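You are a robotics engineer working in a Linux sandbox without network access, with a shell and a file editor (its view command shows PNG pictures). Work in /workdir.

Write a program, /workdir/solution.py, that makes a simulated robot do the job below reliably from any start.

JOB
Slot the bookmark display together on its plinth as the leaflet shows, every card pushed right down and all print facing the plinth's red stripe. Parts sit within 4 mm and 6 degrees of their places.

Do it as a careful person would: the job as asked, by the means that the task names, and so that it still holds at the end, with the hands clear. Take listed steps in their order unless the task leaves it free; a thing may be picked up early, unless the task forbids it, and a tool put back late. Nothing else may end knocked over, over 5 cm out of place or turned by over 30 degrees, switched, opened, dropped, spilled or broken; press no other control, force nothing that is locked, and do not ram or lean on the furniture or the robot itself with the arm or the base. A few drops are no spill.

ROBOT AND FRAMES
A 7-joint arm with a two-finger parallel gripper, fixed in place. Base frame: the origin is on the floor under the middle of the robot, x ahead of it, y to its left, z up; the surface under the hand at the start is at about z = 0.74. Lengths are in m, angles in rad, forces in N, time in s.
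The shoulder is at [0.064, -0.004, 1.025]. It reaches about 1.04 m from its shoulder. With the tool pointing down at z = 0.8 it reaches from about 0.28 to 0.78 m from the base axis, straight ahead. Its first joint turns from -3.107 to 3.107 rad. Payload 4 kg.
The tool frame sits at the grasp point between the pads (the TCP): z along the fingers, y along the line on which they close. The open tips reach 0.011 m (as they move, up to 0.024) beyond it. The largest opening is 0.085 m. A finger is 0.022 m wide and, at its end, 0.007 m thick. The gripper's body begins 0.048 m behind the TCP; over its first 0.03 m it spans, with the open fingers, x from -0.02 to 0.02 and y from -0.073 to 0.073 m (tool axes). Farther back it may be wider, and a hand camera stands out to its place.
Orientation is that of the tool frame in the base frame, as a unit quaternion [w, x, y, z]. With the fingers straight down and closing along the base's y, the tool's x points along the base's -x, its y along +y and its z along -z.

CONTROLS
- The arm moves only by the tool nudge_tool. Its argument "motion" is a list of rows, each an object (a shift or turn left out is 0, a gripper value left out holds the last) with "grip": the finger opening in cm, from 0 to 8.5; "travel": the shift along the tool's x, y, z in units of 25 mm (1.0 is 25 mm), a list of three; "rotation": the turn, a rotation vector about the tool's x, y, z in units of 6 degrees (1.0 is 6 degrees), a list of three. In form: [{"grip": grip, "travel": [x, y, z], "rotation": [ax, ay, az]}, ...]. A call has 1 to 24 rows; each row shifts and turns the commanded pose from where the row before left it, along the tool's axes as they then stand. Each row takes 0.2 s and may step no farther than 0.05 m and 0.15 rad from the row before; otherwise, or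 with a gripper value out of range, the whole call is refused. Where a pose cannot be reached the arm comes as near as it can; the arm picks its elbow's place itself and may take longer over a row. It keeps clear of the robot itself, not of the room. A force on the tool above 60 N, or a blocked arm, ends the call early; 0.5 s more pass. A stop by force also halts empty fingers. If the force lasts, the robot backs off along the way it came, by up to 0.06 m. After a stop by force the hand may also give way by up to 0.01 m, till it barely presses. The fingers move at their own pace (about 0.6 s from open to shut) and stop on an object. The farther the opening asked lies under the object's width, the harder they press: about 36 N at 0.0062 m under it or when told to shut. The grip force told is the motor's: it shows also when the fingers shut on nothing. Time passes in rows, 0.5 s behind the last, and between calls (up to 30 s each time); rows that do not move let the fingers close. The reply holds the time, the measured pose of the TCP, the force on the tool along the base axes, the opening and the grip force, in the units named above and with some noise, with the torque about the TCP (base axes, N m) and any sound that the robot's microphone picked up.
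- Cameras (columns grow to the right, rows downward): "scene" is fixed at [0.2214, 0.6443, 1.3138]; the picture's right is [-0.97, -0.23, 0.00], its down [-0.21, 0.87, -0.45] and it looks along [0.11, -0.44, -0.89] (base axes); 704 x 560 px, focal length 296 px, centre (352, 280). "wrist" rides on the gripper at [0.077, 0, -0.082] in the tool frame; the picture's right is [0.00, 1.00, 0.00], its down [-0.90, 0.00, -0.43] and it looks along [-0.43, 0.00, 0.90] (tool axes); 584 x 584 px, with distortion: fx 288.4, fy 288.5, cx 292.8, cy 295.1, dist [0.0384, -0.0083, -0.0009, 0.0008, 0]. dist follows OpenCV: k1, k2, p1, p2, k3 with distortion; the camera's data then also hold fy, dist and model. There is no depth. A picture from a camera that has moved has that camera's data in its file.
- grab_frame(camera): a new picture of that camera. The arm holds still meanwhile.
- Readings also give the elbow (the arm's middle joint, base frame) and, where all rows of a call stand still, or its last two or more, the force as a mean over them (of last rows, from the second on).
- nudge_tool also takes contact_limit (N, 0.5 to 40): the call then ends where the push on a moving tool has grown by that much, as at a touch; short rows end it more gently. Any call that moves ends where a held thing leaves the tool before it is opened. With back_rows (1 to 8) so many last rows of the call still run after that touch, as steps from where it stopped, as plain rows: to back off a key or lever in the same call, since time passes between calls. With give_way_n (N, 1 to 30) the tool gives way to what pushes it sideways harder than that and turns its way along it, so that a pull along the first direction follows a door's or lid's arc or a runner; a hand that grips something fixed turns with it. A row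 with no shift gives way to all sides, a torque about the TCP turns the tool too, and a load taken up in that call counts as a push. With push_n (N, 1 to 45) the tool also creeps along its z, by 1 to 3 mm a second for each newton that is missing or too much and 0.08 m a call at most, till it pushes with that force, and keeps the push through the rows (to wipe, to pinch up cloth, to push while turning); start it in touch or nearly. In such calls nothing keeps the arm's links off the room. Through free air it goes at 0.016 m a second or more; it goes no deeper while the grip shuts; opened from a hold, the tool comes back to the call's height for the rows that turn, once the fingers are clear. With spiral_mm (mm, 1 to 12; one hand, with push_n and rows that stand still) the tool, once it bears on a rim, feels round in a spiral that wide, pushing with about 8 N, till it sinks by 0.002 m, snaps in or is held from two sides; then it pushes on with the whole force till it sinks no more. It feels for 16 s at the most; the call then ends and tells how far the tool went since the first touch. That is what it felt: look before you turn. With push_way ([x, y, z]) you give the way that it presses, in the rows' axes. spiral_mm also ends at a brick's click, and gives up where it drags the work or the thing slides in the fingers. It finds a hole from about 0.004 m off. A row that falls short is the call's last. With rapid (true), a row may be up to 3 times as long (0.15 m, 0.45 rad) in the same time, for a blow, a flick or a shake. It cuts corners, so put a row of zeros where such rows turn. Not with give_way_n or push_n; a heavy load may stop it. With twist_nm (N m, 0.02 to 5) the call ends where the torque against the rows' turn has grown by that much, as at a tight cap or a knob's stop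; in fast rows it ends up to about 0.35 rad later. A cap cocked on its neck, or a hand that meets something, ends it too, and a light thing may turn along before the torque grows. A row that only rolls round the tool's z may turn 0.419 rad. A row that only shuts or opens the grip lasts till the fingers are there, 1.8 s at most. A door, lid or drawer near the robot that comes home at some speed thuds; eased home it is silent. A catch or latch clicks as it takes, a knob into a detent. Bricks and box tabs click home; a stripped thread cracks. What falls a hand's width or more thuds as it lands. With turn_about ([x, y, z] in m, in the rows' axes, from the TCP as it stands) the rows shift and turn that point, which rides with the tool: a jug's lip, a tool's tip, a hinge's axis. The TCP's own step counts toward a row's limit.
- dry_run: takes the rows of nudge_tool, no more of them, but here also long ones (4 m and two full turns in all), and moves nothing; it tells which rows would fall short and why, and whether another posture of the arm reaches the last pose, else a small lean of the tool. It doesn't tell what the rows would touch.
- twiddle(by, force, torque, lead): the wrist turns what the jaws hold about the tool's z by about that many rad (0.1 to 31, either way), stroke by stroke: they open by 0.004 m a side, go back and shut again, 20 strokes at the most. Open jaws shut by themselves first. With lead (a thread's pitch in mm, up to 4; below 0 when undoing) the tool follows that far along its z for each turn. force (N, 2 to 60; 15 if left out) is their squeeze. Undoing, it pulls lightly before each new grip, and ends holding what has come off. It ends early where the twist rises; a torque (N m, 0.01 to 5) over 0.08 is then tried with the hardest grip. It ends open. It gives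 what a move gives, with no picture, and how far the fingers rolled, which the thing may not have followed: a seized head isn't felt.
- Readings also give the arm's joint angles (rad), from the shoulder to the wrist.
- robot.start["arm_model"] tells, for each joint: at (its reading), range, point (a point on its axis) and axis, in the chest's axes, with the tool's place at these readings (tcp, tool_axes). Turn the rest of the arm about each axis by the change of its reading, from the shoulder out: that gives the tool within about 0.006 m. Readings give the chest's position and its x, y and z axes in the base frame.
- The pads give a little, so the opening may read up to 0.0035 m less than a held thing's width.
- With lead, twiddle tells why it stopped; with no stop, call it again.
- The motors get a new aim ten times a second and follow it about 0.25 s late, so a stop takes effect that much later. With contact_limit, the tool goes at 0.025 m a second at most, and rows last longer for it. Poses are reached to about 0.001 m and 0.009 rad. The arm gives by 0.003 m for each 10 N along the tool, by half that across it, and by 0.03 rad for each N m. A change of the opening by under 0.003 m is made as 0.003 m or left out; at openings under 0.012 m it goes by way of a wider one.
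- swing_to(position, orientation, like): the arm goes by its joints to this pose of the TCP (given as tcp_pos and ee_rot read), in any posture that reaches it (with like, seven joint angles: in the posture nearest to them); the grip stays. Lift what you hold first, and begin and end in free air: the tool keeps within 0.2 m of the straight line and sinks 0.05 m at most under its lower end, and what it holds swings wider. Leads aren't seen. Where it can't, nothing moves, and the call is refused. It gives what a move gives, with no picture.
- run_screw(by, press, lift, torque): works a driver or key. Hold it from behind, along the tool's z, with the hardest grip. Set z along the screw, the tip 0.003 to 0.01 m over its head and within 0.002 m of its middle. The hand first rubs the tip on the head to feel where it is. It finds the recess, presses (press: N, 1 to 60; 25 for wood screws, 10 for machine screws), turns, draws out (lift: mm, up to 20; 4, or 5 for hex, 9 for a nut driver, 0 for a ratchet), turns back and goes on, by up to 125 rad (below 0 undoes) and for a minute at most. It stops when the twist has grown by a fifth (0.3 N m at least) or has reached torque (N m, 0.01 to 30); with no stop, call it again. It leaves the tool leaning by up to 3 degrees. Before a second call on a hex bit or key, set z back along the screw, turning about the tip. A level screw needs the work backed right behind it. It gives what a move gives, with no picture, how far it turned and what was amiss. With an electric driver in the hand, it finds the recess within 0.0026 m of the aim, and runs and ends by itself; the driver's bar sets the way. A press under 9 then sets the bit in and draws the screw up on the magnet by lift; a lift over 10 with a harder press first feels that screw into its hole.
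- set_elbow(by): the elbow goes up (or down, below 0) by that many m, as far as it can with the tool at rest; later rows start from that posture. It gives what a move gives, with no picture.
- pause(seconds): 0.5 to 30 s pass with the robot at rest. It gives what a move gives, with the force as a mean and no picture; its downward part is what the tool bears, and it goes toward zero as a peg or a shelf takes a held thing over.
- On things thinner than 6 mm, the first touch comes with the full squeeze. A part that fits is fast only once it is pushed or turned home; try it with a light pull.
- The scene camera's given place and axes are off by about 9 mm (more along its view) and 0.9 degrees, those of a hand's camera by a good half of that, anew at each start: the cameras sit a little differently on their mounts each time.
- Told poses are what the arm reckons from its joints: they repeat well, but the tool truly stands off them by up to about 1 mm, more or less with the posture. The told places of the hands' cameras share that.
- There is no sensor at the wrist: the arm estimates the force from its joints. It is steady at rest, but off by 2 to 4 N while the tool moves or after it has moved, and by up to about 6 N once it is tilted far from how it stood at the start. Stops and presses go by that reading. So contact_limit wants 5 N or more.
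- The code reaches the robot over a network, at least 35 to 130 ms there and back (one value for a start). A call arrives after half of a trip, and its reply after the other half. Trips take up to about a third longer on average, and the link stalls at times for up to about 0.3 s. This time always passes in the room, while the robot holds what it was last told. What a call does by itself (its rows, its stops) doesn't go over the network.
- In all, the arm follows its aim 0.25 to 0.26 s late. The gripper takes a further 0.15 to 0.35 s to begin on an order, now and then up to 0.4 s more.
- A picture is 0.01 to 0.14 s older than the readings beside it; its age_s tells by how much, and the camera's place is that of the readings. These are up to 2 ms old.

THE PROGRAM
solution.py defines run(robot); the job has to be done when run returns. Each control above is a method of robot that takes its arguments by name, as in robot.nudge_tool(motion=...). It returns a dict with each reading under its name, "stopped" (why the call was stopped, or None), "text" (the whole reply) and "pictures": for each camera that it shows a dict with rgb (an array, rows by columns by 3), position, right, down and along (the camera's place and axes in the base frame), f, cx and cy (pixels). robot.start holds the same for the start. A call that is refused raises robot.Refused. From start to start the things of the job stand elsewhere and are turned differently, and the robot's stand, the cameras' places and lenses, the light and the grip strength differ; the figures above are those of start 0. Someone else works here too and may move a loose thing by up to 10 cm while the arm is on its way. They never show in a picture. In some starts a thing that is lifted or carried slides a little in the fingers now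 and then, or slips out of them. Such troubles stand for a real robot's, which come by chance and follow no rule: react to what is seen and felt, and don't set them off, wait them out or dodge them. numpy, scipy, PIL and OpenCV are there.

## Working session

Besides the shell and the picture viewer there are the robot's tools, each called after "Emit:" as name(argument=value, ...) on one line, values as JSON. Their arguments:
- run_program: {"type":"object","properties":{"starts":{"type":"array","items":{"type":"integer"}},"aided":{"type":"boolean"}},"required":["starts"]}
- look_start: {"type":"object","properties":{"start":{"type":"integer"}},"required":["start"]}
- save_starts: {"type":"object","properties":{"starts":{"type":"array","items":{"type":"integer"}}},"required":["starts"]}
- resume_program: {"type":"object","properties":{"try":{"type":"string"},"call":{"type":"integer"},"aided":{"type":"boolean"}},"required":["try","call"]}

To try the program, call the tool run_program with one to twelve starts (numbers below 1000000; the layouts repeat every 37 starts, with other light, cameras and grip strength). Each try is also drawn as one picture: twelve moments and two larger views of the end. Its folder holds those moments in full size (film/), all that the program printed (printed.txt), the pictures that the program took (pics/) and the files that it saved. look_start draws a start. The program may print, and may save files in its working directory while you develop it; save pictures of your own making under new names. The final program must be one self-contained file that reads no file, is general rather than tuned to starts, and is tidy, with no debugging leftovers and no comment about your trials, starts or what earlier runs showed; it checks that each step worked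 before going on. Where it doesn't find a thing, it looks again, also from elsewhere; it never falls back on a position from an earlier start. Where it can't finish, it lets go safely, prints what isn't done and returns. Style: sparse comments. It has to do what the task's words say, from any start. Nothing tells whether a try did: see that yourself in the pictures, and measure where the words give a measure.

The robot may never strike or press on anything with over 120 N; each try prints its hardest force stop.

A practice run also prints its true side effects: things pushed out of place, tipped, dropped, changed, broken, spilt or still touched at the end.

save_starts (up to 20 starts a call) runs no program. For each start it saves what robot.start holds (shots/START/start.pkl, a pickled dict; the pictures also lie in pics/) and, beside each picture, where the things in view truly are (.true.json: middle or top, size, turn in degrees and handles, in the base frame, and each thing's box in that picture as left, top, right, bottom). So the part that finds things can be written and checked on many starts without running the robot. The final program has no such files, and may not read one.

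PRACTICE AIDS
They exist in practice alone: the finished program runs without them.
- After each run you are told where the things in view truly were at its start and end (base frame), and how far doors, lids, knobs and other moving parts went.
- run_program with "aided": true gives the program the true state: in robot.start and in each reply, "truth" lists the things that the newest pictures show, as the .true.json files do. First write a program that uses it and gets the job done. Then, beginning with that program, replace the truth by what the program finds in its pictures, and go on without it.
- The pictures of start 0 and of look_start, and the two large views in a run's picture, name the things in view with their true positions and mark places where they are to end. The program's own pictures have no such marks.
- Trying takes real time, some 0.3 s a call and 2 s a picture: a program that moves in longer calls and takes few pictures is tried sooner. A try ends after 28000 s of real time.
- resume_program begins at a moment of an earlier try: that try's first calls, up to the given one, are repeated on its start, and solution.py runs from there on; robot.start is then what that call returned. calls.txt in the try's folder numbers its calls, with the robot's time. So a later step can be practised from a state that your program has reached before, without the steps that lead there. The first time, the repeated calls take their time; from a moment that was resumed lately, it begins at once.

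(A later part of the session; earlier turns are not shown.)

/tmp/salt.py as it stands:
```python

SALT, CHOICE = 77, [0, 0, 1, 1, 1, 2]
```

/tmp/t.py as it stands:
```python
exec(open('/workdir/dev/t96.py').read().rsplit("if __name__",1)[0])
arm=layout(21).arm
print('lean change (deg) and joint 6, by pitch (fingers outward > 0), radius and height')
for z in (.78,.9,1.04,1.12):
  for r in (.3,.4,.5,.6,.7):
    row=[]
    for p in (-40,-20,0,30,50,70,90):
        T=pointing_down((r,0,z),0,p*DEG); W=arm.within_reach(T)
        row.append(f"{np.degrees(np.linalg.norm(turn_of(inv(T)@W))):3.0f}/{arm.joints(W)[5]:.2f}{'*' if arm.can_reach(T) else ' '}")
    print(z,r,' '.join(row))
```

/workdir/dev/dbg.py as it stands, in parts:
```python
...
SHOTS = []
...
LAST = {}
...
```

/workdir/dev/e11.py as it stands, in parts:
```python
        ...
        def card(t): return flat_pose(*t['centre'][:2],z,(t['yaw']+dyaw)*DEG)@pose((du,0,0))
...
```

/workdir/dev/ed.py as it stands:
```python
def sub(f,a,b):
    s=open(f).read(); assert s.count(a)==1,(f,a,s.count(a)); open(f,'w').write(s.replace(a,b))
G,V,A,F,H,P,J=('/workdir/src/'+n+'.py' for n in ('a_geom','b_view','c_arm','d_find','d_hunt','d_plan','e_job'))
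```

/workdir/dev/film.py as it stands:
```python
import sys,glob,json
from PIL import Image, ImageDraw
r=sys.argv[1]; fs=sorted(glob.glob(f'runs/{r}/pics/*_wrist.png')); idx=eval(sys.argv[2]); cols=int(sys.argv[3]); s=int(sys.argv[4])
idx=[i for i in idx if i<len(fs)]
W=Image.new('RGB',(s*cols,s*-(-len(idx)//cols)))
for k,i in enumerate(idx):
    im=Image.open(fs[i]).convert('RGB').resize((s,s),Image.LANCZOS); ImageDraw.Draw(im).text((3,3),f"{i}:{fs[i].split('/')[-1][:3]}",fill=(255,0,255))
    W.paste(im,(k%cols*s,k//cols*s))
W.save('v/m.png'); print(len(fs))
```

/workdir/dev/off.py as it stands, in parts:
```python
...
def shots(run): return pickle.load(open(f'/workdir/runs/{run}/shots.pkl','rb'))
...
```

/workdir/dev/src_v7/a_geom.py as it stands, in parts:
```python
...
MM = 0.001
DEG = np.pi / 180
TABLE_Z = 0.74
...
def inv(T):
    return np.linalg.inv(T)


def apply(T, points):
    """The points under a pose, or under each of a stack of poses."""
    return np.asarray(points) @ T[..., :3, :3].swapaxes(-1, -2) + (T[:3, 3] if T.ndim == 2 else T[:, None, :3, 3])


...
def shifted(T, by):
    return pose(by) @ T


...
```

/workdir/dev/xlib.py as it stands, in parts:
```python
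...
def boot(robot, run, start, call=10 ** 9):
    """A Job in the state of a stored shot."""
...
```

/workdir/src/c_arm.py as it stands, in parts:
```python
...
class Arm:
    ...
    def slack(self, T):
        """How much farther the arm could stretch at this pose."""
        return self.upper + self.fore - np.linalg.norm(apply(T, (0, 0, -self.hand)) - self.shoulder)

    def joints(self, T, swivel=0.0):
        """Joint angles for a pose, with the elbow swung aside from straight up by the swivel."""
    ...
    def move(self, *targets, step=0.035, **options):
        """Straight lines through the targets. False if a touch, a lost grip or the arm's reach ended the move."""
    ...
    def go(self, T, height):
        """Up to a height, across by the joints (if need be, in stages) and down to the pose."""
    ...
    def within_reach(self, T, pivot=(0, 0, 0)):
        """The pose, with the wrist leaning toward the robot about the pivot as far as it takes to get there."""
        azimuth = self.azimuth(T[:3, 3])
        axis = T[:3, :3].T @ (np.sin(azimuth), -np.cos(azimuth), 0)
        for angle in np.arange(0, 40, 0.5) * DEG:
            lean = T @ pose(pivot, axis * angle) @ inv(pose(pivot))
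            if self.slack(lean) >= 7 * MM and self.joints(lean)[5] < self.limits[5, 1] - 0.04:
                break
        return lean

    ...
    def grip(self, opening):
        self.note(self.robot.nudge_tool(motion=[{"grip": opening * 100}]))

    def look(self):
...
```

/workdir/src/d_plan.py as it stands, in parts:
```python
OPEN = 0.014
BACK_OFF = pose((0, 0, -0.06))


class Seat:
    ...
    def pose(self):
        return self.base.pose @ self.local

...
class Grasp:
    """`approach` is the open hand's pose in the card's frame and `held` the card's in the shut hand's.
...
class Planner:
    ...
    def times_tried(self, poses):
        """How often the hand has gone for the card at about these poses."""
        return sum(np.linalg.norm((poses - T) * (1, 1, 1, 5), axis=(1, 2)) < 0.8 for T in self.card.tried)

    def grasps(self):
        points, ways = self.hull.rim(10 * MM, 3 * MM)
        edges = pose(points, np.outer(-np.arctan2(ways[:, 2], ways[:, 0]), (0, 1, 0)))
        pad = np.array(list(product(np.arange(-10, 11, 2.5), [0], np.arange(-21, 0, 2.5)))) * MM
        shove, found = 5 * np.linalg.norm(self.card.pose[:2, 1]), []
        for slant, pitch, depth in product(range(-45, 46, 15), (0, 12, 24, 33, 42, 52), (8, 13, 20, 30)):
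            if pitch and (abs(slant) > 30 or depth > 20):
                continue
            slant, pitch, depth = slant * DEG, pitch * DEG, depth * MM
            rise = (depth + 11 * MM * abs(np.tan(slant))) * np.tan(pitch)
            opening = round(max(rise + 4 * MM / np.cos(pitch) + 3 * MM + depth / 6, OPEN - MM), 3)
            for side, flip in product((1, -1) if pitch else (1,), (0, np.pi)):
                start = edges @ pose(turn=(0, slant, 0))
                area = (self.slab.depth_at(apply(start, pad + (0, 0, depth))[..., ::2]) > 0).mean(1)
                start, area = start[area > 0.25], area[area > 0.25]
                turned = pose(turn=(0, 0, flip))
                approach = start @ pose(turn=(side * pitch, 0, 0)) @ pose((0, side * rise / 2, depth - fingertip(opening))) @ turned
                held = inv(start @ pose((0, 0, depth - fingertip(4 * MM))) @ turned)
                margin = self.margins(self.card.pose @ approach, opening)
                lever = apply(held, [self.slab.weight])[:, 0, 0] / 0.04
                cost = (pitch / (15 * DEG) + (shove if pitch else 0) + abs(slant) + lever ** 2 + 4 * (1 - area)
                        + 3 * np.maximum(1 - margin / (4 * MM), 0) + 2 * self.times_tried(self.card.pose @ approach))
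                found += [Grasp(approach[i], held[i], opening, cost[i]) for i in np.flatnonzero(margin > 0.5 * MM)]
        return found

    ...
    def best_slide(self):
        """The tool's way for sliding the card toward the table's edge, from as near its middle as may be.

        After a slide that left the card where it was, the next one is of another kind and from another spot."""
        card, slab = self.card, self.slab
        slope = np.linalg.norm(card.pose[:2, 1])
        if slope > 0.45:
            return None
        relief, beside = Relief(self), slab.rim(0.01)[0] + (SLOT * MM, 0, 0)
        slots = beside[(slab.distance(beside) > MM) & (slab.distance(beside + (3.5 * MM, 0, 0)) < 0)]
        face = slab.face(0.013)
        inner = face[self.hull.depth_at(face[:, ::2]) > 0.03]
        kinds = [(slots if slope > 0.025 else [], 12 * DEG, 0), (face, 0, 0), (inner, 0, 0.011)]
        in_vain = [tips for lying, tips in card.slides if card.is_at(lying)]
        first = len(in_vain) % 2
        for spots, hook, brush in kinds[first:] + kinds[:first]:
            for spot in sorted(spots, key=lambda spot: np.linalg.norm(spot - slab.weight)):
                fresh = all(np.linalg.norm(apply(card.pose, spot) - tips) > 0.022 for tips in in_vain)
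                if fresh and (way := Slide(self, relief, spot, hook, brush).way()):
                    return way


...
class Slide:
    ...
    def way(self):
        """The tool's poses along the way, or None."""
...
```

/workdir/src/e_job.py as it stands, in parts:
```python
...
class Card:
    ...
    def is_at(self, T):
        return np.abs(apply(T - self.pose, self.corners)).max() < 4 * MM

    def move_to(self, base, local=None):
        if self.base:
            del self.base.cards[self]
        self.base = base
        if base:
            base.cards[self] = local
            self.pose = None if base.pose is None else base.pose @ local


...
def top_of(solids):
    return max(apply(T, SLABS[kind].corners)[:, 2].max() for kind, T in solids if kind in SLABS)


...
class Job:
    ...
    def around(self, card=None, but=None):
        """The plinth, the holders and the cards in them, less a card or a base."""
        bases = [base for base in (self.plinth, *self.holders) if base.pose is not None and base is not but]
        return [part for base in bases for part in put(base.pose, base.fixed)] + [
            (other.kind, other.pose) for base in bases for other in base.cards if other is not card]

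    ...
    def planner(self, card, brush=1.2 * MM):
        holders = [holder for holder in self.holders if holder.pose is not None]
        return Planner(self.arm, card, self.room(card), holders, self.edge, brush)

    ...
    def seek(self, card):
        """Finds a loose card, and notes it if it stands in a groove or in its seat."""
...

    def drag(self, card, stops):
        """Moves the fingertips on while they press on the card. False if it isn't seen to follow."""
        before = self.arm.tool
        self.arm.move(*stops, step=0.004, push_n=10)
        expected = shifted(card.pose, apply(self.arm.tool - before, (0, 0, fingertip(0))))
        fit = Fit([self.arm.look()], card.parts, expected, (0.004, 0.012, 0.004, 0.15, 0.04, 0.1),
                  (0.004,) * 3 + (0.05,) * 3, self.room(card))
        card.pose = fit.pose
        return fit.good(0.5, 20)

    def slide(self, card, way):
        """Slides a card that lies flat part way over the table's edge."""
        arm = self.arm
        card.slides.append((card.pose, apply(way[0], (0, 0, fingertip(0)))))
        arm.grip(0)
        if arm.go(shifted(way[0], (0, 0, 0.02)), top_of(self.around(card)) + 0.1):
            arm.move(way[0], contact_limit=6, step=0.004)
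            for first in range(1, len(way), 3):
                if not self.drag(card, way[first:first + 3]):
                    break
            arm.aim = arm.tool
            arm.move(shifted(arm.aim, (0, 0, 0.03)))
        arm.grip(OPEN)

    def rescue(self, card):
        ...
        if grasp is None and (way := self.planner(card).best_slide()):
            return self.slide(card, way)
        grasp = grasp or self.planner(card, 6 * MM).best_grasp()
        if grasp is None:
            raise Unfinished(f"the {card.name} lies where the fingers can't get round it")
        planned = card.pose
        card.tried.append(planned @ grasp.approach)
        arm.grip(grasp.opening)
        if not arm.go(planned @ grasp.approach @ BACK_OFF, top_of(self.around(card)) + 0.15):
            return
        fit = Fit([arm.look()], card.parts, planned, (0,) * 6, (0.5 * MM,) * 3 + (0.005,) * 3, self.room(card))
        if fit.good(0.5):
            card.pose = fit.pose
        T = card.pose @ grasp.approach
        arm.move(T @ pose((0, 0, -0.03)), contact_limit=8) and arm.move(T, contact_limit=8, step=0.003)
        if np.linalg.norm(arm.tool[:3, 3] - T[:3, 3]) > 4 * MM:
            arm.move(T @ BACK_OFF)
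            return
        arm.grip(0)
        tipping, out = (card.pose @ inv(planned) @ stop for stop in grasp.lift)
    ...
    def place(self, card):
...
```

```bash
cd /workdir && python3 - <<'E'
exec(open('dev/ed.py').read())
sub(A,'''            if self.slack(lean) >= 7 * MM and self.joints(lean)[5] < self.limits[5, 1] - 0.04:
''','''            twist, bend = self.joints(lean)[4:6]
            if self.slack(lean) >= 7 * MM and (bend < self.limits[5, 1] - 0.04 or abs(twist) > 1):
''')
E
python3 /tmp/t.py | sed -n '3,4p;13,16p'; ./mk /tmp/salt.py dev/inject.py; python3 -c "import solution"
```

```text
0.78 0.4   0/1.36*   0/0.90*   0/0.38*   0/0.78    0/1.92    0/3.08    0/3.13 
0.78 0.5   0/1.65*   0/1.13*   0/0.59*   0/0.42    0/1.37    0/2.26    0/2.66 
1.04 0.4   0/1.97    0/1.63*   0/1.27*   0/0.64*   0/0.10    0/0.67    0/1.74 
1.04 0.5  10/2.00    0/1.78*   0/1.33*   0/0.59*   0/0.01*   0/0.89    0/2.09 
1.04 0.6  22/2.00    2/2.00    0/1.48*   0/0.63*   0/0.00*   0/0.78    0/1.68 
1.04 0.7  38/1.90   18/1.90    0/1.79*   0/0.74*   0/0.09*   0/0.63*   0/1.37 
```

Emit:
run_program(starts=[21,36,27,3,14])

```text
start 21: the program ran to its end; ended at 365 s after 158 calls; force stops 0; side effects: none; picture: runs/107_start21/film.png
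truly, at the start (base frame, m): display plinth middle [0.46, 0.324, 0.746], turned 73.0 degrees; yellow tier card middle [0.493, 0.083, 0.781], turned -72.0 degrees; orange tier card middle [0.538, 0.098, 0.793], turned -72.0 degrees; red tier card middle [0.584, 0.113, 0.804], turned -72.0 degrees; header card middle [0.629, 0.128, 0.818], turned -72.0 degrees; side card middle [0.289, 0.407, 0.809], turned -50.0 degrees; side card middle [0.218, 0.491, 0.809], turned -50.0 degrees; divider card middle [0.246, 0.442, 0.813], turned -50.0 degrees; grooved card holder middle [0.254, 0.449, 0.753], turned 40.0 degrees
truly, at the end (base frame, m): display plinth middle [0.46, 0.325, 0.746], turned 74.0 degrees; yellow tier card middle [0.493, 0.083, 0.781], turned -72.0 degrees; orange tier card middle [0.538, 0.098, 0.793], turned -72.0 degrees; red tier card middle [0.584, 0.113, 0.804], turned -72.0 degrees; header card middle [0.629, 0.128, 0.818], turned -72.0 degrees; side card middle [0.478, 0.384, 0.804], turned 74.0 degrees; side card middle [0.443, 0.265, 0.804], turned 74.0 degrees; divider card middle [0.246, 0.443, 0.813], turned -49.0 degrees; grooved card holder middle [0.561, 0.106, 0.753], turned -72.0 degrees; bookmark display leaflet middle [0.655, 0.476, 0.873], turned -49.0 degrees; grooved card holder middle [0.253, 0.45, 0.753], turned 41.0 degrees
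  no lift side card 2 call 63
DROP side card 2 ['carry', 'fetch', 'place'] t 142.2 [0.2328, 0.4891, 0.9975] call 76
  plan cost 1.0 open 0.013 pitch 0 at [-58.8   0.   26.6] 5s
  stand side card 2 calls 108-118 16s base None 
Not done: (test ends here) recovered. Still to slot in: side card 2, yellow tier, orange tier, red tier, divider, header.
t 364.5 calls 158

start 36: the program ran to its end; ended at 1200 s after 413 calls; force stops 0; side effects: none; picture: runs/107_start36/film.png
truly, at the start (base frame, m): display plinth middle [0.328, 0.411, 0.746], turned -40.0 degrees; yellow tier card middle [0.421, 0.147, 0.781], turned -53.0 degrees; orange tier card middle [0.459, 0.176, 0.793], turned -53.0 degrees; red tier card middle [0.498, 0.205, 0.804], turned -53.0 degrees; header card middle [0.536, 0.234, 0.818], turned -53.0 degrees; side card middle [0.218, 0.541, 0.809], turned -26.0 degrees; side card middle [0.119, 0.589, 0.809], turned -26.0 degrees; divider card middle [0.164, 0.556, 0.813], turned -26.0 degrees; grooved card holder middle [0.169, 0.565, 0.753], turned 64.0 degrees
truly, at the end (base frame, m): display plinth middle [0.129, 0.42, 0.746], turned -24.0 degrees; yellow tier card middle [0.421, 0.147, 0.781], turned -53.0 degrees; orange tier card middle [0.459, 0.176, 0.793], turned -53.0 degrees; red tier card middle [0.498, 0.205, 0.804], turned -53.0 degrees; header card middle [0.536, 0.234, 0.818], turned -53.0 degrees; side card middle [0.184, 0.394, 0.804], turned -24.0 degrees; side card middle [0.113, 0.4, 0.754], turned 155.0 degrees; divider card middle [0.163, 0.557, 0.813], turned -27.0 degrees; grooved card holder middle [0.167, 0.565, 0.753], turned 63.0 degrees
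DROP side card 2 ['carry', 'fetch', 'place'] t 118.6 [0.27, 0.4698, 0.9982] call 61
  plan none 4s
  slide side card 2 calls 77-93 54s base None 
  plan none 6s
  slide side card 2 calls 108-120 58s base None 
  plan none 6s
  slide side card 2 calls 135-147 58s base None 
  plan cost 5.2 open 0.028 pitch -42 at [-66.   13.8   6.8] 6s
  stop ['rescue', 'place', 'place_once'] None call 167
  plan cost 5.2 open 0.028 pitch -42 at [-66.   13.8   6.8] 7s
  stop ['rescue', 'place', 'place_once'] None call 185
  plan cost 7.2 open 0.028 pitch -42 at [-66.   13.8   6.8] 6s
  stop ['rescue', 'place', 'place_once'] None call 203
  plan cost 7.2 open 0.028 pitch -42 at [-66.   13.8   6.8] 6s
  stop ['rescue', 'place', 'place_once'] None call 222
  plan cost 9.2 open 0.028 pitch -42 at [-66.   13.8   6.8] 7s
  stop ['rescue', 'place', 'place_once'] None call 241
  plan cost 9.2 open 0.028 pitch -42 at [-66.   13.8   6.8] 7s
  stop ['rescue', 'place', 'place_once'] None call 259
  plan cost 11.2 open 0.028 pitch -42 at [-66.   13.8   6.8] 7s
  stop ['rescue', 'place', 'place_once'] None call 278
  plan cost 11.3 open 0.028 pitch -42 at [-66.   13.8   6.8] 6s
  stop ['rescue', 'place', 'place_once'] None call 296
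  plan cost 13.2 open 0.028 pitch -42 at [-66.   13.8   6.8] 6s
  stop ['rescue', 'place', 'place_once'] None call 315
  plan cost 13.2 open 0.028 pitch -42 at [-66.   13.8   6.8] 7s
  stop ['rescue', 'place', 'place_once'] None call 334
  plan cost 15.3 open 0.028 pitch -42 at [-66.   13.8   6.8] 7s
  stop ['rescue', 'place', 'place_once'] None call 352
  plan cost 15.2 open 0.028 pitch -42 at [-66.   13.8   6.8] 6s
  stop ['rescue', 'place', 'place_once'] None call 371
Not done: the side card 2 could not be slotted in. Still to slot in: side card 2, yellow tier, orange tier, red tier, divider, header.
t 1199.9 calls 372

start 27: the program ran to its end; ended at 950 s after 330 calls; force stops 0; side effects: none; picture: runs/107_start27/film.png
truly, at the start (base frame, m): display plinth middle [0.488, 0.399, 0.746], turned -34.0 degrees; yellow tier card middle [0.597, 0.24, 0.781], turned -61.0 degrees; orange tier card middle [0.639, 0.264, 0.793], turned -61.0 degrees; red tier card middle [0.681, 0.287, 0.804], turned -61.0 degrees; header card middle [0.723, 0.31, 0.818], turned -61.0 degrees; side card middle [0.333, 0.564, 0.809], turned -18.0 degrees; side card middle [0.228, 0.597, 0.809], turned -18.0 degrees; divider card middle [0.277, 0.571, 0.813], turned -18.0 degrees; grooved card holder middle [0.28, 0.58, 0.753], turned 72.0 degrees
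truly, at the end (base frame, m): display plinth middle [0.487, 0.399, 0.746], turned -34.0 degrees; yellow tier card middle [0.597, 0.24, 0.781], turned -61.0 degrees; orange tier card middle [0.639, 0.264, 0.793], turned -61.0 degrees; red tier card middle [0.681, 0.287, 0.804], turned -61.0 degrees; header card middle [0.723, 0.31, 0.818], turned -61.0 degrees; side card middle [0.539, 0.364, 0.804], turned -34.0 degrees; side card middle [0.436, 0.435, 0.804], turned -34.0 degrees; divider card middle [0.277, 0.576, 0.813], turned -18.0 degrees; grooved card holder middle [0.28, 0.586, 0.753], turned 72.0 degrees; bookmark display leaflet middle [0.698, 0.61, 0.873], turned -51.0 degrees
  no lift side card 1 call 38
DROP side card 2 ['carry', 'fetch', 'place'] t 136.8 [0.4246, 0.451, 0.9981] call 74
  plan cost 7.9 open 0.025 pitch -52 at [ 40.1  17.  -15.3] 3s
DROP side card 2 ['rescue', 'place', 'place_once'] t 215.2 [0.4422, 0.4741, 0.8576] call 99
  plan cost 8.0 open 0.025 pitch -52 at [ 30.1  17.  -15.3] 3s
  stand side card 2 calls 132-150 44s base None 
  plan cost 0.1 open 0.013 pitch 0 at [52.6  0.  -1. ] 7s
  stand side card 2 calls 181-193 29s base None 
  plan cost 0.3 open 0.013 pitch 0 at [58.8  0.  19.4] 22s
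  stand side card 2 calls 236-248 26s base None 
  plan cost 0.1 open 0.013 pitch 0 at [58.6  0.  48. ] 4s
  stand side card 2 calls 279-289 18s base None 
Not done: (test ends here) recovered. Still to slot in: side card 2, yellow tier, orange tier, red tier, divider, header.
t 949.8 calls 329

start 3: the program ran to its end; ended at 284 s after 130 calls; force stops 0; side effects: none; picture: runs/107_start3/film.png
truly, at the start (base frame, m): display plinth middle [0.35, 0.445, 0.746], turned 50.0 degrees; yellow tier card middle [0.442, 0.215, 0.781], turned -53.0 degrees; orange tier card middle [0.481, 0.244, 0.793], turned -53.0 degrees; red tier card middle [0.519, 0.273, 0.804], turned -53.0 degrees; header card middle [0.557, 0.302, 0.818], turned -53.0 degrees; side card middle [0.234, 0.575, 0.809], turned -31.0 degrees; side card middle [0.139, 0.631, 0.809], turned -31.0 degrees; divider card middle [0.181, 0.594, 0.813], turned -31.0 degrees; grooved card holder middle [0.186, 0.603, 0.753], turned 59.0 degrees; grooved card holder middle [0.5, 0.258, 0.753], turned -53.0 degrees
truly, at the end (base frame, m): display plinth middle [0.35, 0.444, 0.746], turned 49.0 degrees; yellow tier card middle [0.442, 0.215, 0.781], turned -53.0 degrees; orange tier card middle [0.481, 0.244, 0.793], turned -53.0 degrees; red tier card middle [0.519, 0.273, 0.804], turned -53.0 degrees; header card middle [0.557, 0.302, 0.818], turned -53.0 degrees; side card middle [0.39, 0.491, 0.804], turned 49.0 degrees; side card middle [0.309, 0.397, 0.804], turned 49.0 degrees; divider card middle [0.181, 0.595, 0.813], turned -33.0 degrees; grooved card holder middle [0.5, 0.258, 0.753], turned -53.0 degrees; grooved card holder middle [0.187, 0.603, 0.753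], turned 57.0 degrees
DROP side card 2 ['carry', 'fetch', 'place'] t 119.8 [0.1548, 0.6285, 0.9986] call 61
  plan cost 4.7 open 0.013 pitch 0 at [ 57.7   0.  117.1] 4s
  stand side card 2 calls 93-105 19s base 1 
Not done: (test ends here) recovered. Still to slot in: side card 2, yellow tier, orange tier, red tier, divider, header.
t 284.0 calls 130

start 14: the program ran to its end; ended at 301 s after 129 calls; force stops 0; side effects: none; picture: runs/107_start14/film.png
truly, at the start (base frame, m): display plinth middle [0.42, 0.407, 0.746], turned -123.0 degrees; yellow tier card middle [0.647, 0.118, 0.781], turned -16.0 degrees; orange tier card middle [0.66, 0.164, 0.793], turned -16.0 degrees; red tier card middle [0.673, 0.21, 0.804], turned -16.0 degrees; header card middle [0.686, 0.257, 0.818], turned -16.0 degrees; side card middle [0.329, 0.499, 0.809], turned -43.0 degrees; side card middle [0.248, 0.574, 0.809], turned -43.0 degrees; divider card middle [0.282, 0.529, 0.813], turned -43.0 degrees; grooved card holder middle [0.666, 0.187, 0.753], turned -16.0 degrees; grooved card holder middle [0.289, 0.537, 0.753], turned 47.0 degrees
truly, at the end (base frame, m): display plinth middle [0.421, 0.408, 0.746], turned -124.0 degrees; yellow tier card middle [0.647, 0.118, 0.781], turned -16.0 degrees; orange tier card middle [0.66, 0.164, 0.793], turned -16.0 degrees; red tier card middle [0.673, 0.21, 0.804], turned -16.0 degrees; header card middle [0.686, 0.257, 0.818], turned -16.0 degrees; side card middle [0.387, 0.357, 0.804], turned -124.0 degrees; side card middle [0.456, 0.46, 0.804], turned -124.0 degrees; divider card middle [0.278, 0.531, 0.813], turned -42.0 degrees; grooved card holder middle [0.284, 0.538, 0.753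], turned 48.0 degrees; bookmark display leaflet middle [0.638, 0.637, 0.873], turned -49.0 degrees
DROP side card 2 ['carry', 'fetch', 'place'] t 120.4 [0.3499, 0.5459, 0.997] call 60
  plan cost 6.7 open 0.025 pitch 42 at [-38.2 -12.8  64. ] 2s
  stand side card 2 calls 92-104 23s base 1 
Not done: (test ends here) recovered. Still to slot in: side card 2, yellow tier, orange tier, red tier, divider, header.
t 300.8 calls 129
```

```bash
cd /workdir && python3 - <<'E'
import pickle,numpy as np
S=pickle.load(open('runs/107_start36/shots.pkl','rb'))
for i,s in enumerate(S[:62]):
    if i>22 and (s['tag'].startswith('drag') or s['tag'].startswith('look_round') and not S[i-1]['tag'].startswith('look_round')):
        L=s.get('last'); print(i,s['tag'][:12],s['plinth'][:2,3].round(3), None if L is None else (np.linalg.inv(s['plinth'])@L)[:3,3].round(3), None if L is None else L[:3,1].round(2))
E
grep "out of reach" runs/107_start36/log.txt | sed 's/out of reach, approached as far as the arm can//; s/(1 is at the shoulder)//' | cut -c1-260 | head -3; python3 dev/film.py 107_start36 "[23,24,25,30,31,32,33,34,35,36,37,38,43,44,45,46,47,48]" 6 266
```

```text
28 drag<slide<r [0.328 0.412] None None
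29 drag<slide<r [0.328 0.412] None None
30 drag<slide<r [0.328 0.412] None None
31 drag<slide<r [0.328 0.412] None None
32 drag<slide<r [0.328 0.412] None None
33 look_round<s [0.328 0.412] None None
40 drag<slide<r [0.231 0.358] None None
41 drag<slide<r [0.231 0.358] None None
42 drag<slide<r [0.231 0.358] None None
43 look_round<s [0.231 0.358] None None
50 drag<slide<r [0.173 0.385] None None
51 drag<slide<r [0.173 0.385] None None
52 drag<slide<r [0.173 0.385] None None
53 look_round<s [0.173 0.385] None None
60 look_round<s [0.128 0.42 ] None None
    nudge_tool 19 None tcp [0.0542, 0.2839, 1.0412] F [-1.3, -0.5, 1.0] o 0.0281 STOP None ['joint angles: [0.92, 0.497, -1.665, 1.953, 0.791, 1.717, -0.476]', ": row 8 (row 8: the arm would meet the robot's body; short by 0.011 m and 0.07 rad)"]
    nudge_tool 22 None tcp [0.0162, 0.3217, 1.0411] F [0.8, 0.1, -0.6] o 0.0281 STOP None ['joint angles: [1.395, 0.677, -1.518, 1.937, 0.991, 1.979, 2.012]', ": row 15 (row 15: the arm would meet the robot's body; short by 0.007 m and 0.105 rad)"]
    nudge_tool 21 None tcp [0.019, 0.3166, 1.041] F [2.1, -0.1, -0.3] o 0.0281 STOP None ['joint angles: [1.379, 0.661, -1.504, 1.925, 0.96, 1.963, 1.981]', ": row 13 (row 13: the arm would meet the robot's body; short by 0.003 m and 0.052 rad)"]
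137
```

View /workdir/v/m.png

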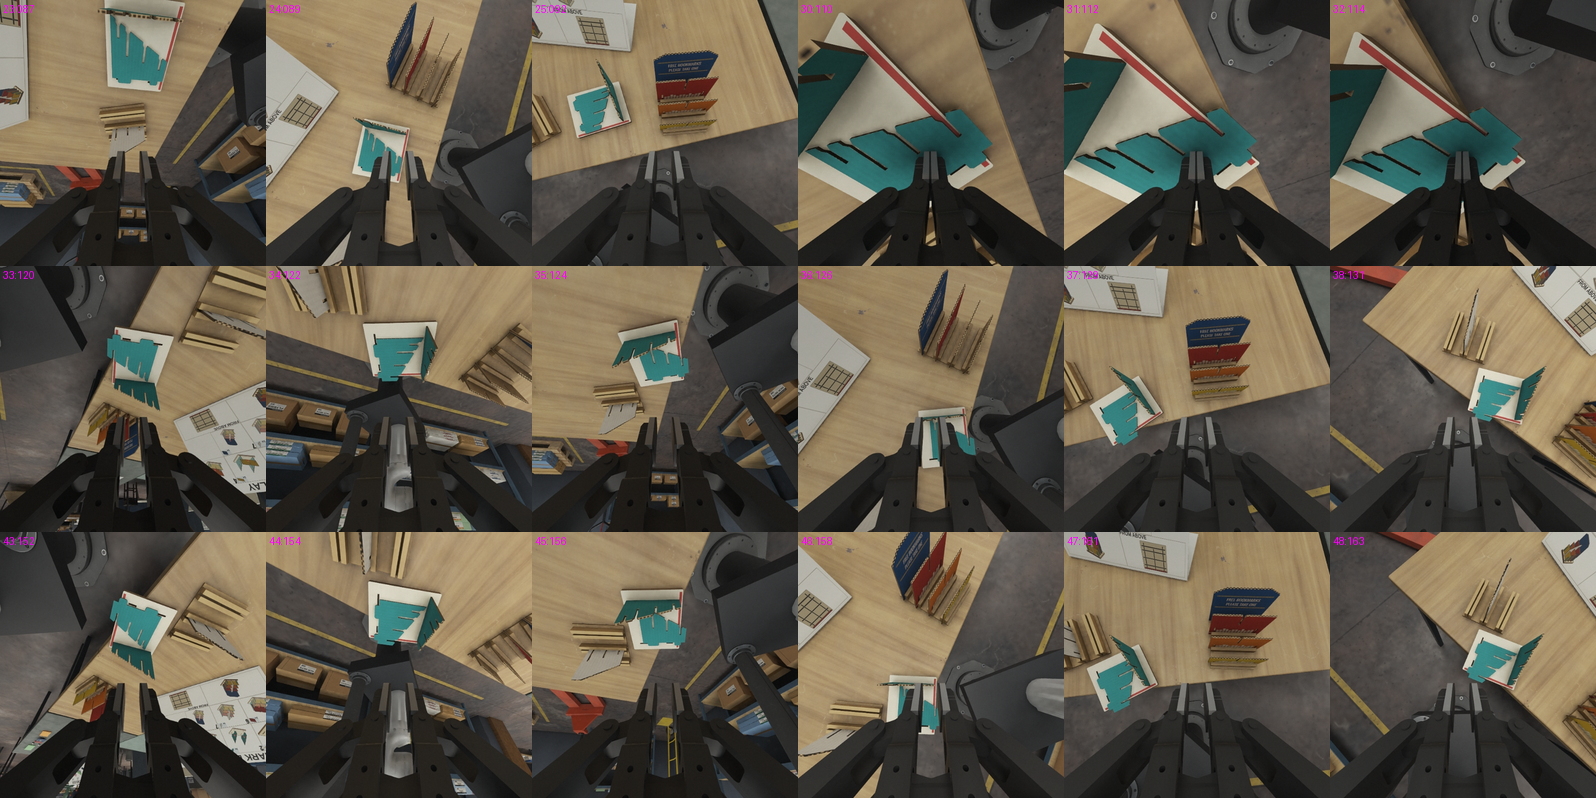

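```bash
cd /workdir && sed -n 74,95p runs/107_start36/calls.txt | tr '\n' ';'; awk '/^-- slide/{c++} c==1' runs/107_start36/log.txt | head -24 | cut -c1-200; cat > dev/res7.py <<'E'

def run(robot):
    job = boot(robot, '107_start36', 36); card = job.cards[1]; card.move_to(None); arm = job.arm
    card.pose = shifted(card.pose, (job.plinth.pose[:3, 3] - card.middle) * (1, 1, 0))
    job.seek(card); way = job.planner(card).best_slide()
    arm.grip(0); arm.go(shifted(way[0], (0, 0, 0.02)), top_of(job.around(card)) + 0.1)
    print('free', arm.reading['wrist_force'], [np.round(T[:3, 3], 3).tolist() for T in way[:8]])
    arm.move(way[0], contact_limit=6, step=0.004)
    def show(tag):
        r = arm.reading; arm.look()
        print(tag, r['tcp_pos'], r['wrist_force'], [(t['name'][:7], t['centre'], t['yaw']) for t in LAST['truth'] if t['name'] == 'display plinth' or t['name'] == 'side card' and t['centre'][2] < .78])
    show('touch')
    for first in range(1, len(way), 2):
        arm.move(*way[first:first + 2], step=0.004, push_n=PUSH); show(first)
E
printf '\nPUSH = 4\n' > /tmp/p.py; ./mk dev/xlib.py dev/res7.py /tmp/p.py
```

```text
74 148.6 s swing_to;75 148.7 s grab_frame;76 154.7 s swing_to;77 154.8 s grab_frame;78 175.8 s nudge_tool;79 189.0 s swing_to;80 190.8 s nudge_tool;81 192.6 s nudge_tool;82 195.4 s nudge_tool;83 195.6 s grab_frame;84 198.1 s nudge_tool;85 198.2 s grab_frame;86 200.8 s nudge_tool;87 200.9 s grab_frame;88 203.5 s nudge_tool;89 203.6 s grab_frame;90 206.2 s nudge_tool;91 206.3 s grab_frame;92 207.3 s nudge_tool;93 208.6 s nudge_tool;94 210.7 s nudge_tool;95 221.8 s swing_to;-- slide
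    swing like [1.05, 0.46, -0.0, 1.44, -0.0, 1.24, -2.36] got [1.06, 0.46, 0.02, 1.44, -0.01, 1.25, -2.34]
[28] drag<slide<rescue t=195.4 call=83
    fit side 1 0.88 293 [ 2.6 -0.   4.7  0.4  1.3  1.2] 
[29] drag<slide<rescue t=198.1 call=85
    fit side 1 0.86 311 [-0.8 -0.1 -0.2  0.   2.8 -0. ] 
[30] drag<slide<rescue t=200.8 call=87
    fit side 1 0.64 387 [-1.3 -0.1 -0.3 -0.8  3.4 -0.3] 
[31] drag<slide<rescue t=203.5 call=89
    fit side 1 0.62 390 [-0.4  0.2 -1.1 -0.6  3.3 -0.2] 
[32] drag<slide<rescue t=206.2 call=91
    fit side 1 0.70 385 [-1.  -0.8 -2.   0.2  3.6  0.5] 
  slide side card 2 calls 77-93 54s base None 
  rescue side card 2 calls 77-93 54s base None 
-- seek
    swing like [1.38, 0.24, -0.34, 1.68, 0.4, 1.4, 1.06] got [1.34, 0.25, -0.39, 1.67, 0.42, 1.4, 1.05]
[33] look_round<seek<place t=221.8 call=96
    swing like [1.14, 0.65, -0.0, 1.01, 0.0, 1.83, 0.0] got [1.13, 0.65, -0.0, 1.01, -0.0, 1.83, 0.0]
[34] look_round<seek<place t=225.8 call=98
    swing like [0.63, 0.22, -0.0, 1.68, -0.34, 1.37, -1.14] got [0.65, 0.22, 0.03, 1.69, -0.34, 1.37, -1.13]
[35] look_round<seek<place t=230.0 call=100
    swing like [1.34, 0.38, -0.0, 1.51, 0.51, 1.42, -1.95] got [1.33, 0.38, -0.01, 1.5, 0.52, 1.43, -1.95]
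[36] crossview<wide_views<seek t=233.4 call=102
    swing like [0.56, -0.49, -0.0, 2.36, 0.0, 0.66, 0.0] got [0.56, -0.49, 0.01, 2.36, -0.0, 0.66, 0.01]
```

Emit:
resume_program(try="107_start36", call=77, aided=true)

```text
start 36: the program ran to its end; ended at 238 s after 35 calls; force stops 0; side effects: none; picture: runs/108_start36/film.png
truly, at the start (base frame, m): display plinth middle [0.328, 0.411, 0.746], turned -40.0 degrees; yellow tier card middle [0.421, 0.147, 0.781], turned -53.0 degrees; orange tier card middle [0.459, 0.176, 0.793], turned -53.0 degrees; red tier card middle [0.498, 0.205, 0.804], turned -53.0 degrees; header card middle [0.536, 0.234, 0.818], turned -53.0 degrees; side card middle [0.218, 0.541, 0.809], turned -26.0 degrees; side card middle [0.119, 0.589, 0.809], turned -26.0 degrees; divider card middle [0.164, 0.556, 0.813], turned -26.0 degrees; grooved card holder middle [0.169, 0.565, 0.753], turned 64.0 degrees
truly, at the end (base frame, m): display plinth middle [0.324, 0.411, 0.746], turned -40.0 degrees; yellow tier card middle [0.421, 0.147, 0.781], turned -53.0 degrees; orange tier card middle [0.459, 0.176, 0.793], turned -53.0 degrees; red tier card middle [0.498, 0.205, 0.804], turned -53.0 degrees; header card middle [0.536, 0.234, 0.818], turned -53.0 degrees; side card middle [0.372, 0.372, 0.804], turned -40.0 degrees; side card middle [0.215, 0.318, 0.742], turned 63.0 degrees; divider card middle [0.164, 0.556, 0.813], turned -26.0 degrees; grooved card holder middle [0.169, 0.565, 0.753], turned 64.0 degrees; grooved card holder middle [0.479, 0.191, 0.753], turned -53.0 degrees
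free [0.3, -0.2, 0.8] [[0.341, 0.406, 0.78], [0.326, 0.405, 0.78], [0.312, 0.405, 0.78], [0.305, 0.398, 0.78], [0.298, 0.391, 0.78], [0.29, 0.384, 0.78], [0.283, 0.376, 0.78], [0.276, 0.369, 0.78]]
touch [0.3407, 0.4055, 0.7801] [0.1, 1.5, 0.1] [('display', [0.328, 0.411, 0.746], -40.0), ('side ca', [0.322, 0.413, 0.754], 146.0)]
1 [0.313, 0.4058, 0.78] [1.2, 2.0, 3.6] [('display', [0.324, 0.412, 0.746], -40.0), ('side ca', [0.311, 0.414, 0.754], 111.0)]
3 [0.2973, 0.3906, 0.7803] [0.5, 2.5, 3.8] [('display', [0.324, 0.411, 0.746], -40.0), ('side ca', [0.297, 0.4, 0.754], 163.0)]
5 [0.283, 0.3754, 0.7799] [1.9, 3.1, 3.9] [('display', [0.324, 0.411, 0.746], -39.0), ('side ca', [0.284, 0.387, 0.754], 98.0)]
7 [0.2687, 0.3606, 0.7796] [1.3, 2.3, 4.4] [('display', [0.324, 0.411, 0.746], -39.0), ('side ca', [0.271, 0.374, 0.756], 51.0)]
9 [0.2533, 0.3458, 0.7761] [1.4, 1.2, 3.5] [('display', [0.324, 0.411, 0.746], -39.0), ('side ca', [0.256, 0.359, 0.752], 54.0)]
11 [0.2393, 0.331, 0.7741] [0.6, 0.4, 11.2] [('display', [0.324, 0.411, 0.746], -39.0), ('side ca', [0.242, 0.344, 0.75], 55.0)]
13 [0.2257, 0.3181, 0.7716] [2.0, 4.2, 5.9] [('display', [0.324, 0.411, 0.746], -40.0), ('side ca', [0.228, 0.331, 0.748], 56.0)]
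15 [0.2098, 0.3021, 0.7691] [1.0, 1.0, -0.3] [('display', [0.324, 0.411, 0.746], -40.0), ('side ca', [0.215, 0.318, 0.742], 63.0)]
```

```bash
cd /workdir && python3 - <<'E'
exec(open('dev/ed.py').read())
sub(J,'''    def move_to(self, base, local=None):
''','''    def slid_in_vain(self):
        """Where the fingertips began the slides that left the card as it lies now."""
        return [tips for lying, tips in self.slides if self.is_at(lying)]

    def move_to(self, base, local=None):
''')
sub(P,'''        in_vain = [tips for lying, tips in card.slides if card.is_at(lying)]
''','''        in_vain = card.slid_in_vain()
''')
sub(J,'def drag(self, card, stops):','def drag(self, card, stops, force):')
sub(J,'step=0.004, push_n=10)','step=0.004, push_n=force)')
sub(J,'''        """Slides a card that lies flat part way over the table's edge."""
        arm = self.arm
''','''        """Slides a card that lies flat part way over the table's edge.

        One that lies wholly on the plinth or a holder is pressed lightly, or that would come along."""
        arm = self.arm
        perched = apply(card.pose, card.corners)[:, 2].min() > TABLE_Z + 7 * MM
        force = min(4 + 2 * len(card.slid_in_vain()), 10) if perched else 10
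''')
sub(J,'way[first:first + 3]):','way[first:first + 3], force):')
sub(J,'''top_of(self.around(card)) + 0.15):
            return
''','''top_of(self.around(card)) + 0.15):
            card.tried += card.tried[-1:] * MAX_TRIES
            return
''')
sub(P,'''BACK_OFF = pose((0, 0, -0.06))
''','''BACK_OFF = pose((0, 0, -0.06))
MAX_TRIES = 4
''')
sub(P,'''                cost = (pitch / (15 * DEG)''','''                tries = self.times_tried(self.card.pose @ approach)
                cost = (pitch / (15 * DEG)''')
sub(P,'''+ 2 * self.times_tried(self.card.pose @ approach))
                found += [Grasp(approach[i], held[i], opening, cost[i]) for i in np.flatnonzero(margin > 0.5 * MM)]
''','''+ 2 * tries)
                usable = np.flatnonzero((margin > 0.5 * MM) & (tries < MAX_TRIES))
                found += [Grasp(approach[i], held[i], opening, cost[i]) for i in usable]
''')
E
cat > dev/res8.py <<'E'

def run(robot):
    job = boot(robot, '107_start36', 36); card = job.cards[1]; card.move_to(None)
    card.pose = shifted(card.pose, (job.plinth.pose[:3, 3] - card.middle) * (1, 1, 0))
    try: job.place(card); print('placed')
    except Unfinished as why: print('Not done:', why)
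    finally: pickle.dump(SHOTS, open('shots.pkl', 'wb'))
E
./mk dev/xlib.py dev/res8.py; python3 -c "import solution"
```

```text
(no output)
```

Emit:
resume_program(try="107_start36", call=77)

```text
start 36: the program ran to its end; ended at 717 s after 188 calls; force stops 0; side effects: none; picture: runs/109_start36/film.png
truly, at the start (base frame, m): display plinth middle [0.328, 0.411, 0.746], turned -40.0 degrees; yellow tier card middle [0.421, 0.147, 0.781], turned -53.0 degrees; orange tier card middle [0.459, 0.176, 0.793], turned -53.0 degrees; red tier card middle [0.498, 0.205, 0.804], turned -53.0 degrees; header card middle [0.536, 0.234, 0.818], turned -53.0 degrees; side card middle [0.218, 0.541, 0.809], turned -26.0 degrees; side card middle [0.119, 0.589, 0.809], turned -26.0 degrees; divider card middle [0.164, 0.556, 0.813], turned -26.0 degrees; grooved card holder middle [0.169, 0.565, 0.753], turned 64.0 degrees
truly, at the end (base frame, m): display plinth middle [0.307, 0.413, 0.746], turned -38.0 degrees; yellow tier card middle [0.421, 0.147, 0.781], turned -53.0 degrees; orange tier card middle [0.459, 0.176, 0.793], turned -53.0 degrees; red tier card middle [0.498, 0.205, 0.804], turned -53.0 degrees; header card middle [0.536, 0.234, 0.818], turned -53.0 degrees; side card middle [0.355, 0.374, 0.804], turned -38.0 degrees; side card middle [0.259, 0.451, 0.804], turned -38.0 degrees; divider card middle [0.165, 0.556, 0.813], turned -27.0 degrees; grooved card holder middle [0.169, 0.565, 0.753], turned 63.0 degrees; grooved card holder middle [0.479, 0.191, 0.753], turned -53.0 degrees; bookmark display leaflet middle [0.544, 0.676, 0.873], turned -63.0 degrees
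  plan none 2s
  slide side card 2 calls 14-22 45s base None 
  plan none 2s
  slide side card 2 calls 37-45 42s base None 
  plan none 3s
  slide side card 2 calls 60-68 44s base None 
  plan cost 8.1 open 0.023 pitch -42 at [-70.7  15.7   4.1] 3s
  stand side card 2 calls 96-112 34s base None 
  plan cost 1.0 open 0.013 pitch 0 at [-58.8   0.   26.6] 6s
  stand side card 2 calls 137-147 18s base None 
placed
```

```bash
cd /workdir && grep -A1 "drag<" runs/109_start36/log.txt | grep -v '^--' | cut -c1-120; python3 dev/film.py 109_start36 "[1,7,9,15,17,23,25,31,32]" 5 300
```

```text
[7] drag<slide<rescue t=229.9 call=20
    fit side 1 0.15 285 [ 2.6  1.   6.7  0.8 -0.7  0.1] 
[15] drag<slide<rescue t=314.8 call=43
    fit side 1 0.12 265 [ 1.6 -1.1  8.5  1.6  0.2  0.3] 
[23] drag<slide<rescue t=401.7 call=66
    fit side 1 0.20 377 [ 3.1 11.4  4.8 -1.6  0.6 -0.4] 
58
```

View /workdir/v/m.png

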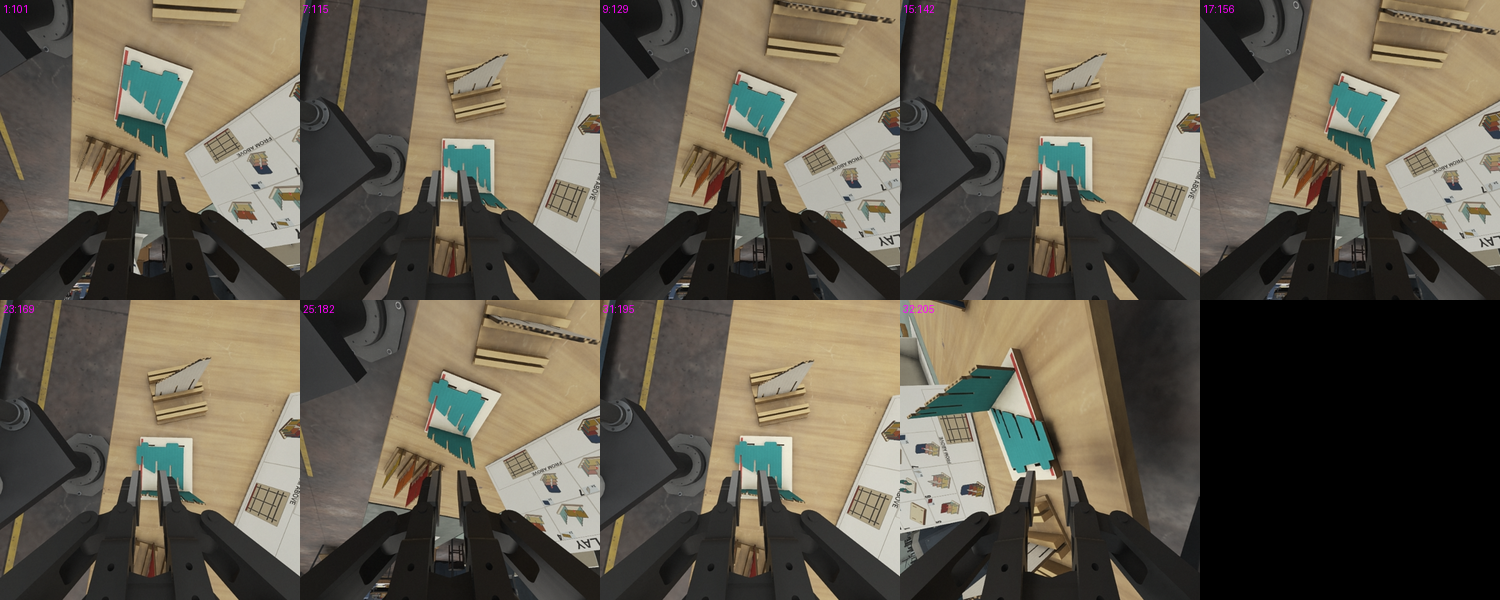

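```bash
cd /workdir && cp src/e_job.py /tmp/e_job_before.py && python3 - <<'E'
exec(open('dev/ed.py').read())
sub(J,'''            arm.move(way[0], contact_limit=6, step=0.004)
''','''            arm.move(way[0], contact_limit=6, step=0.004)
            arm.move(*[arm.aim] * 3, push_n=force)
''')
E
./mk dev/xlib.py dev/res8.py; python3 -c "import solution"
```

```text
(no output)
```

Emit:
resume_program(try="107_start36", call=77)

```text
start 36: the program ran to its end; ended at 727 s after 190 calls; force stops 0; side effects: none; picture: runs/110_start36/film.png
truly, at the start (base frame, m): display plinth middle [0.328, 0.411, 0.746], turned -40.0 degrees; yellow tier card middle [0.421, 0.147, 0.781], turned -53.0 degrees; orange tier card middle [0.459, 0.176, 0.793], turned -53.0 degrees; red tier card middle [0.498, 0.205, 0.804], turned -53.0 degrees; header card middle [0.536, 0.234, 0.818], turned -53.0 degrees; side card middle [0.218, 0.541, 0.809], turned -26.0 degrees; side card middle [0.119, 0.589, 0.809], turned -26.0 degrees; divider card middle [0.164, 0.556, 0.813], turned -26.0 degrees; grooved card holder middle [0.169, 0.565, 0.753], turned 64.0 degrees
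truly, at the end (base frame, m): display plinth middle [0.311, 0.413, 0.746], turned -39.0 degrees; yellow tier card middle [0.421, 0.147, 0.781], turned -53.0 degrees; orange tier card middle [0.459, 0.176, 0.793], turned -53.0 degrees; red tier card middle [0.498, 0.205, 0.804], turned -53.0 degrees; header card middle [0.536, 0.234, 0.818], turned -53.0 degrees; side card middle [0.359, 0.373, 0.804], turned -39.0 degrees; side card middle [0.263, 0.453, 0.804], turned -39.0 degrees; divider card middle [0.165, 0.558, 0.813], turned -27.0 degrees; grooved card holder middle [0.169, 0.566, 0.753], turned 63.0 degrees; grooved card holder middle [0.479, 0.191, 0.753], turned -53.0 degrees; bookmark display leaflet middle [0.544, 0.676, 0.873], turned -63.0 degrees
  plan none 2s
  slide side card 2 calls 14-23 47s base None 
  plan none 2s
  slide side card 2 calls 38-47 46s base None 
  plan none 2s
  slide side card 2 calls 62-71 45s base None 
  plan cost 8.3 open 0.023 pitch -42 at [-70.7  15.7   4.1] 3s
  stand side card 2 calls 99-115 39s base None 
  plan cost 0.3 open 0.013 pitch 0 at [-58.6   0.   18. ] 5s
  stand side card 2 calls 140-150 16s base None 
placed
```

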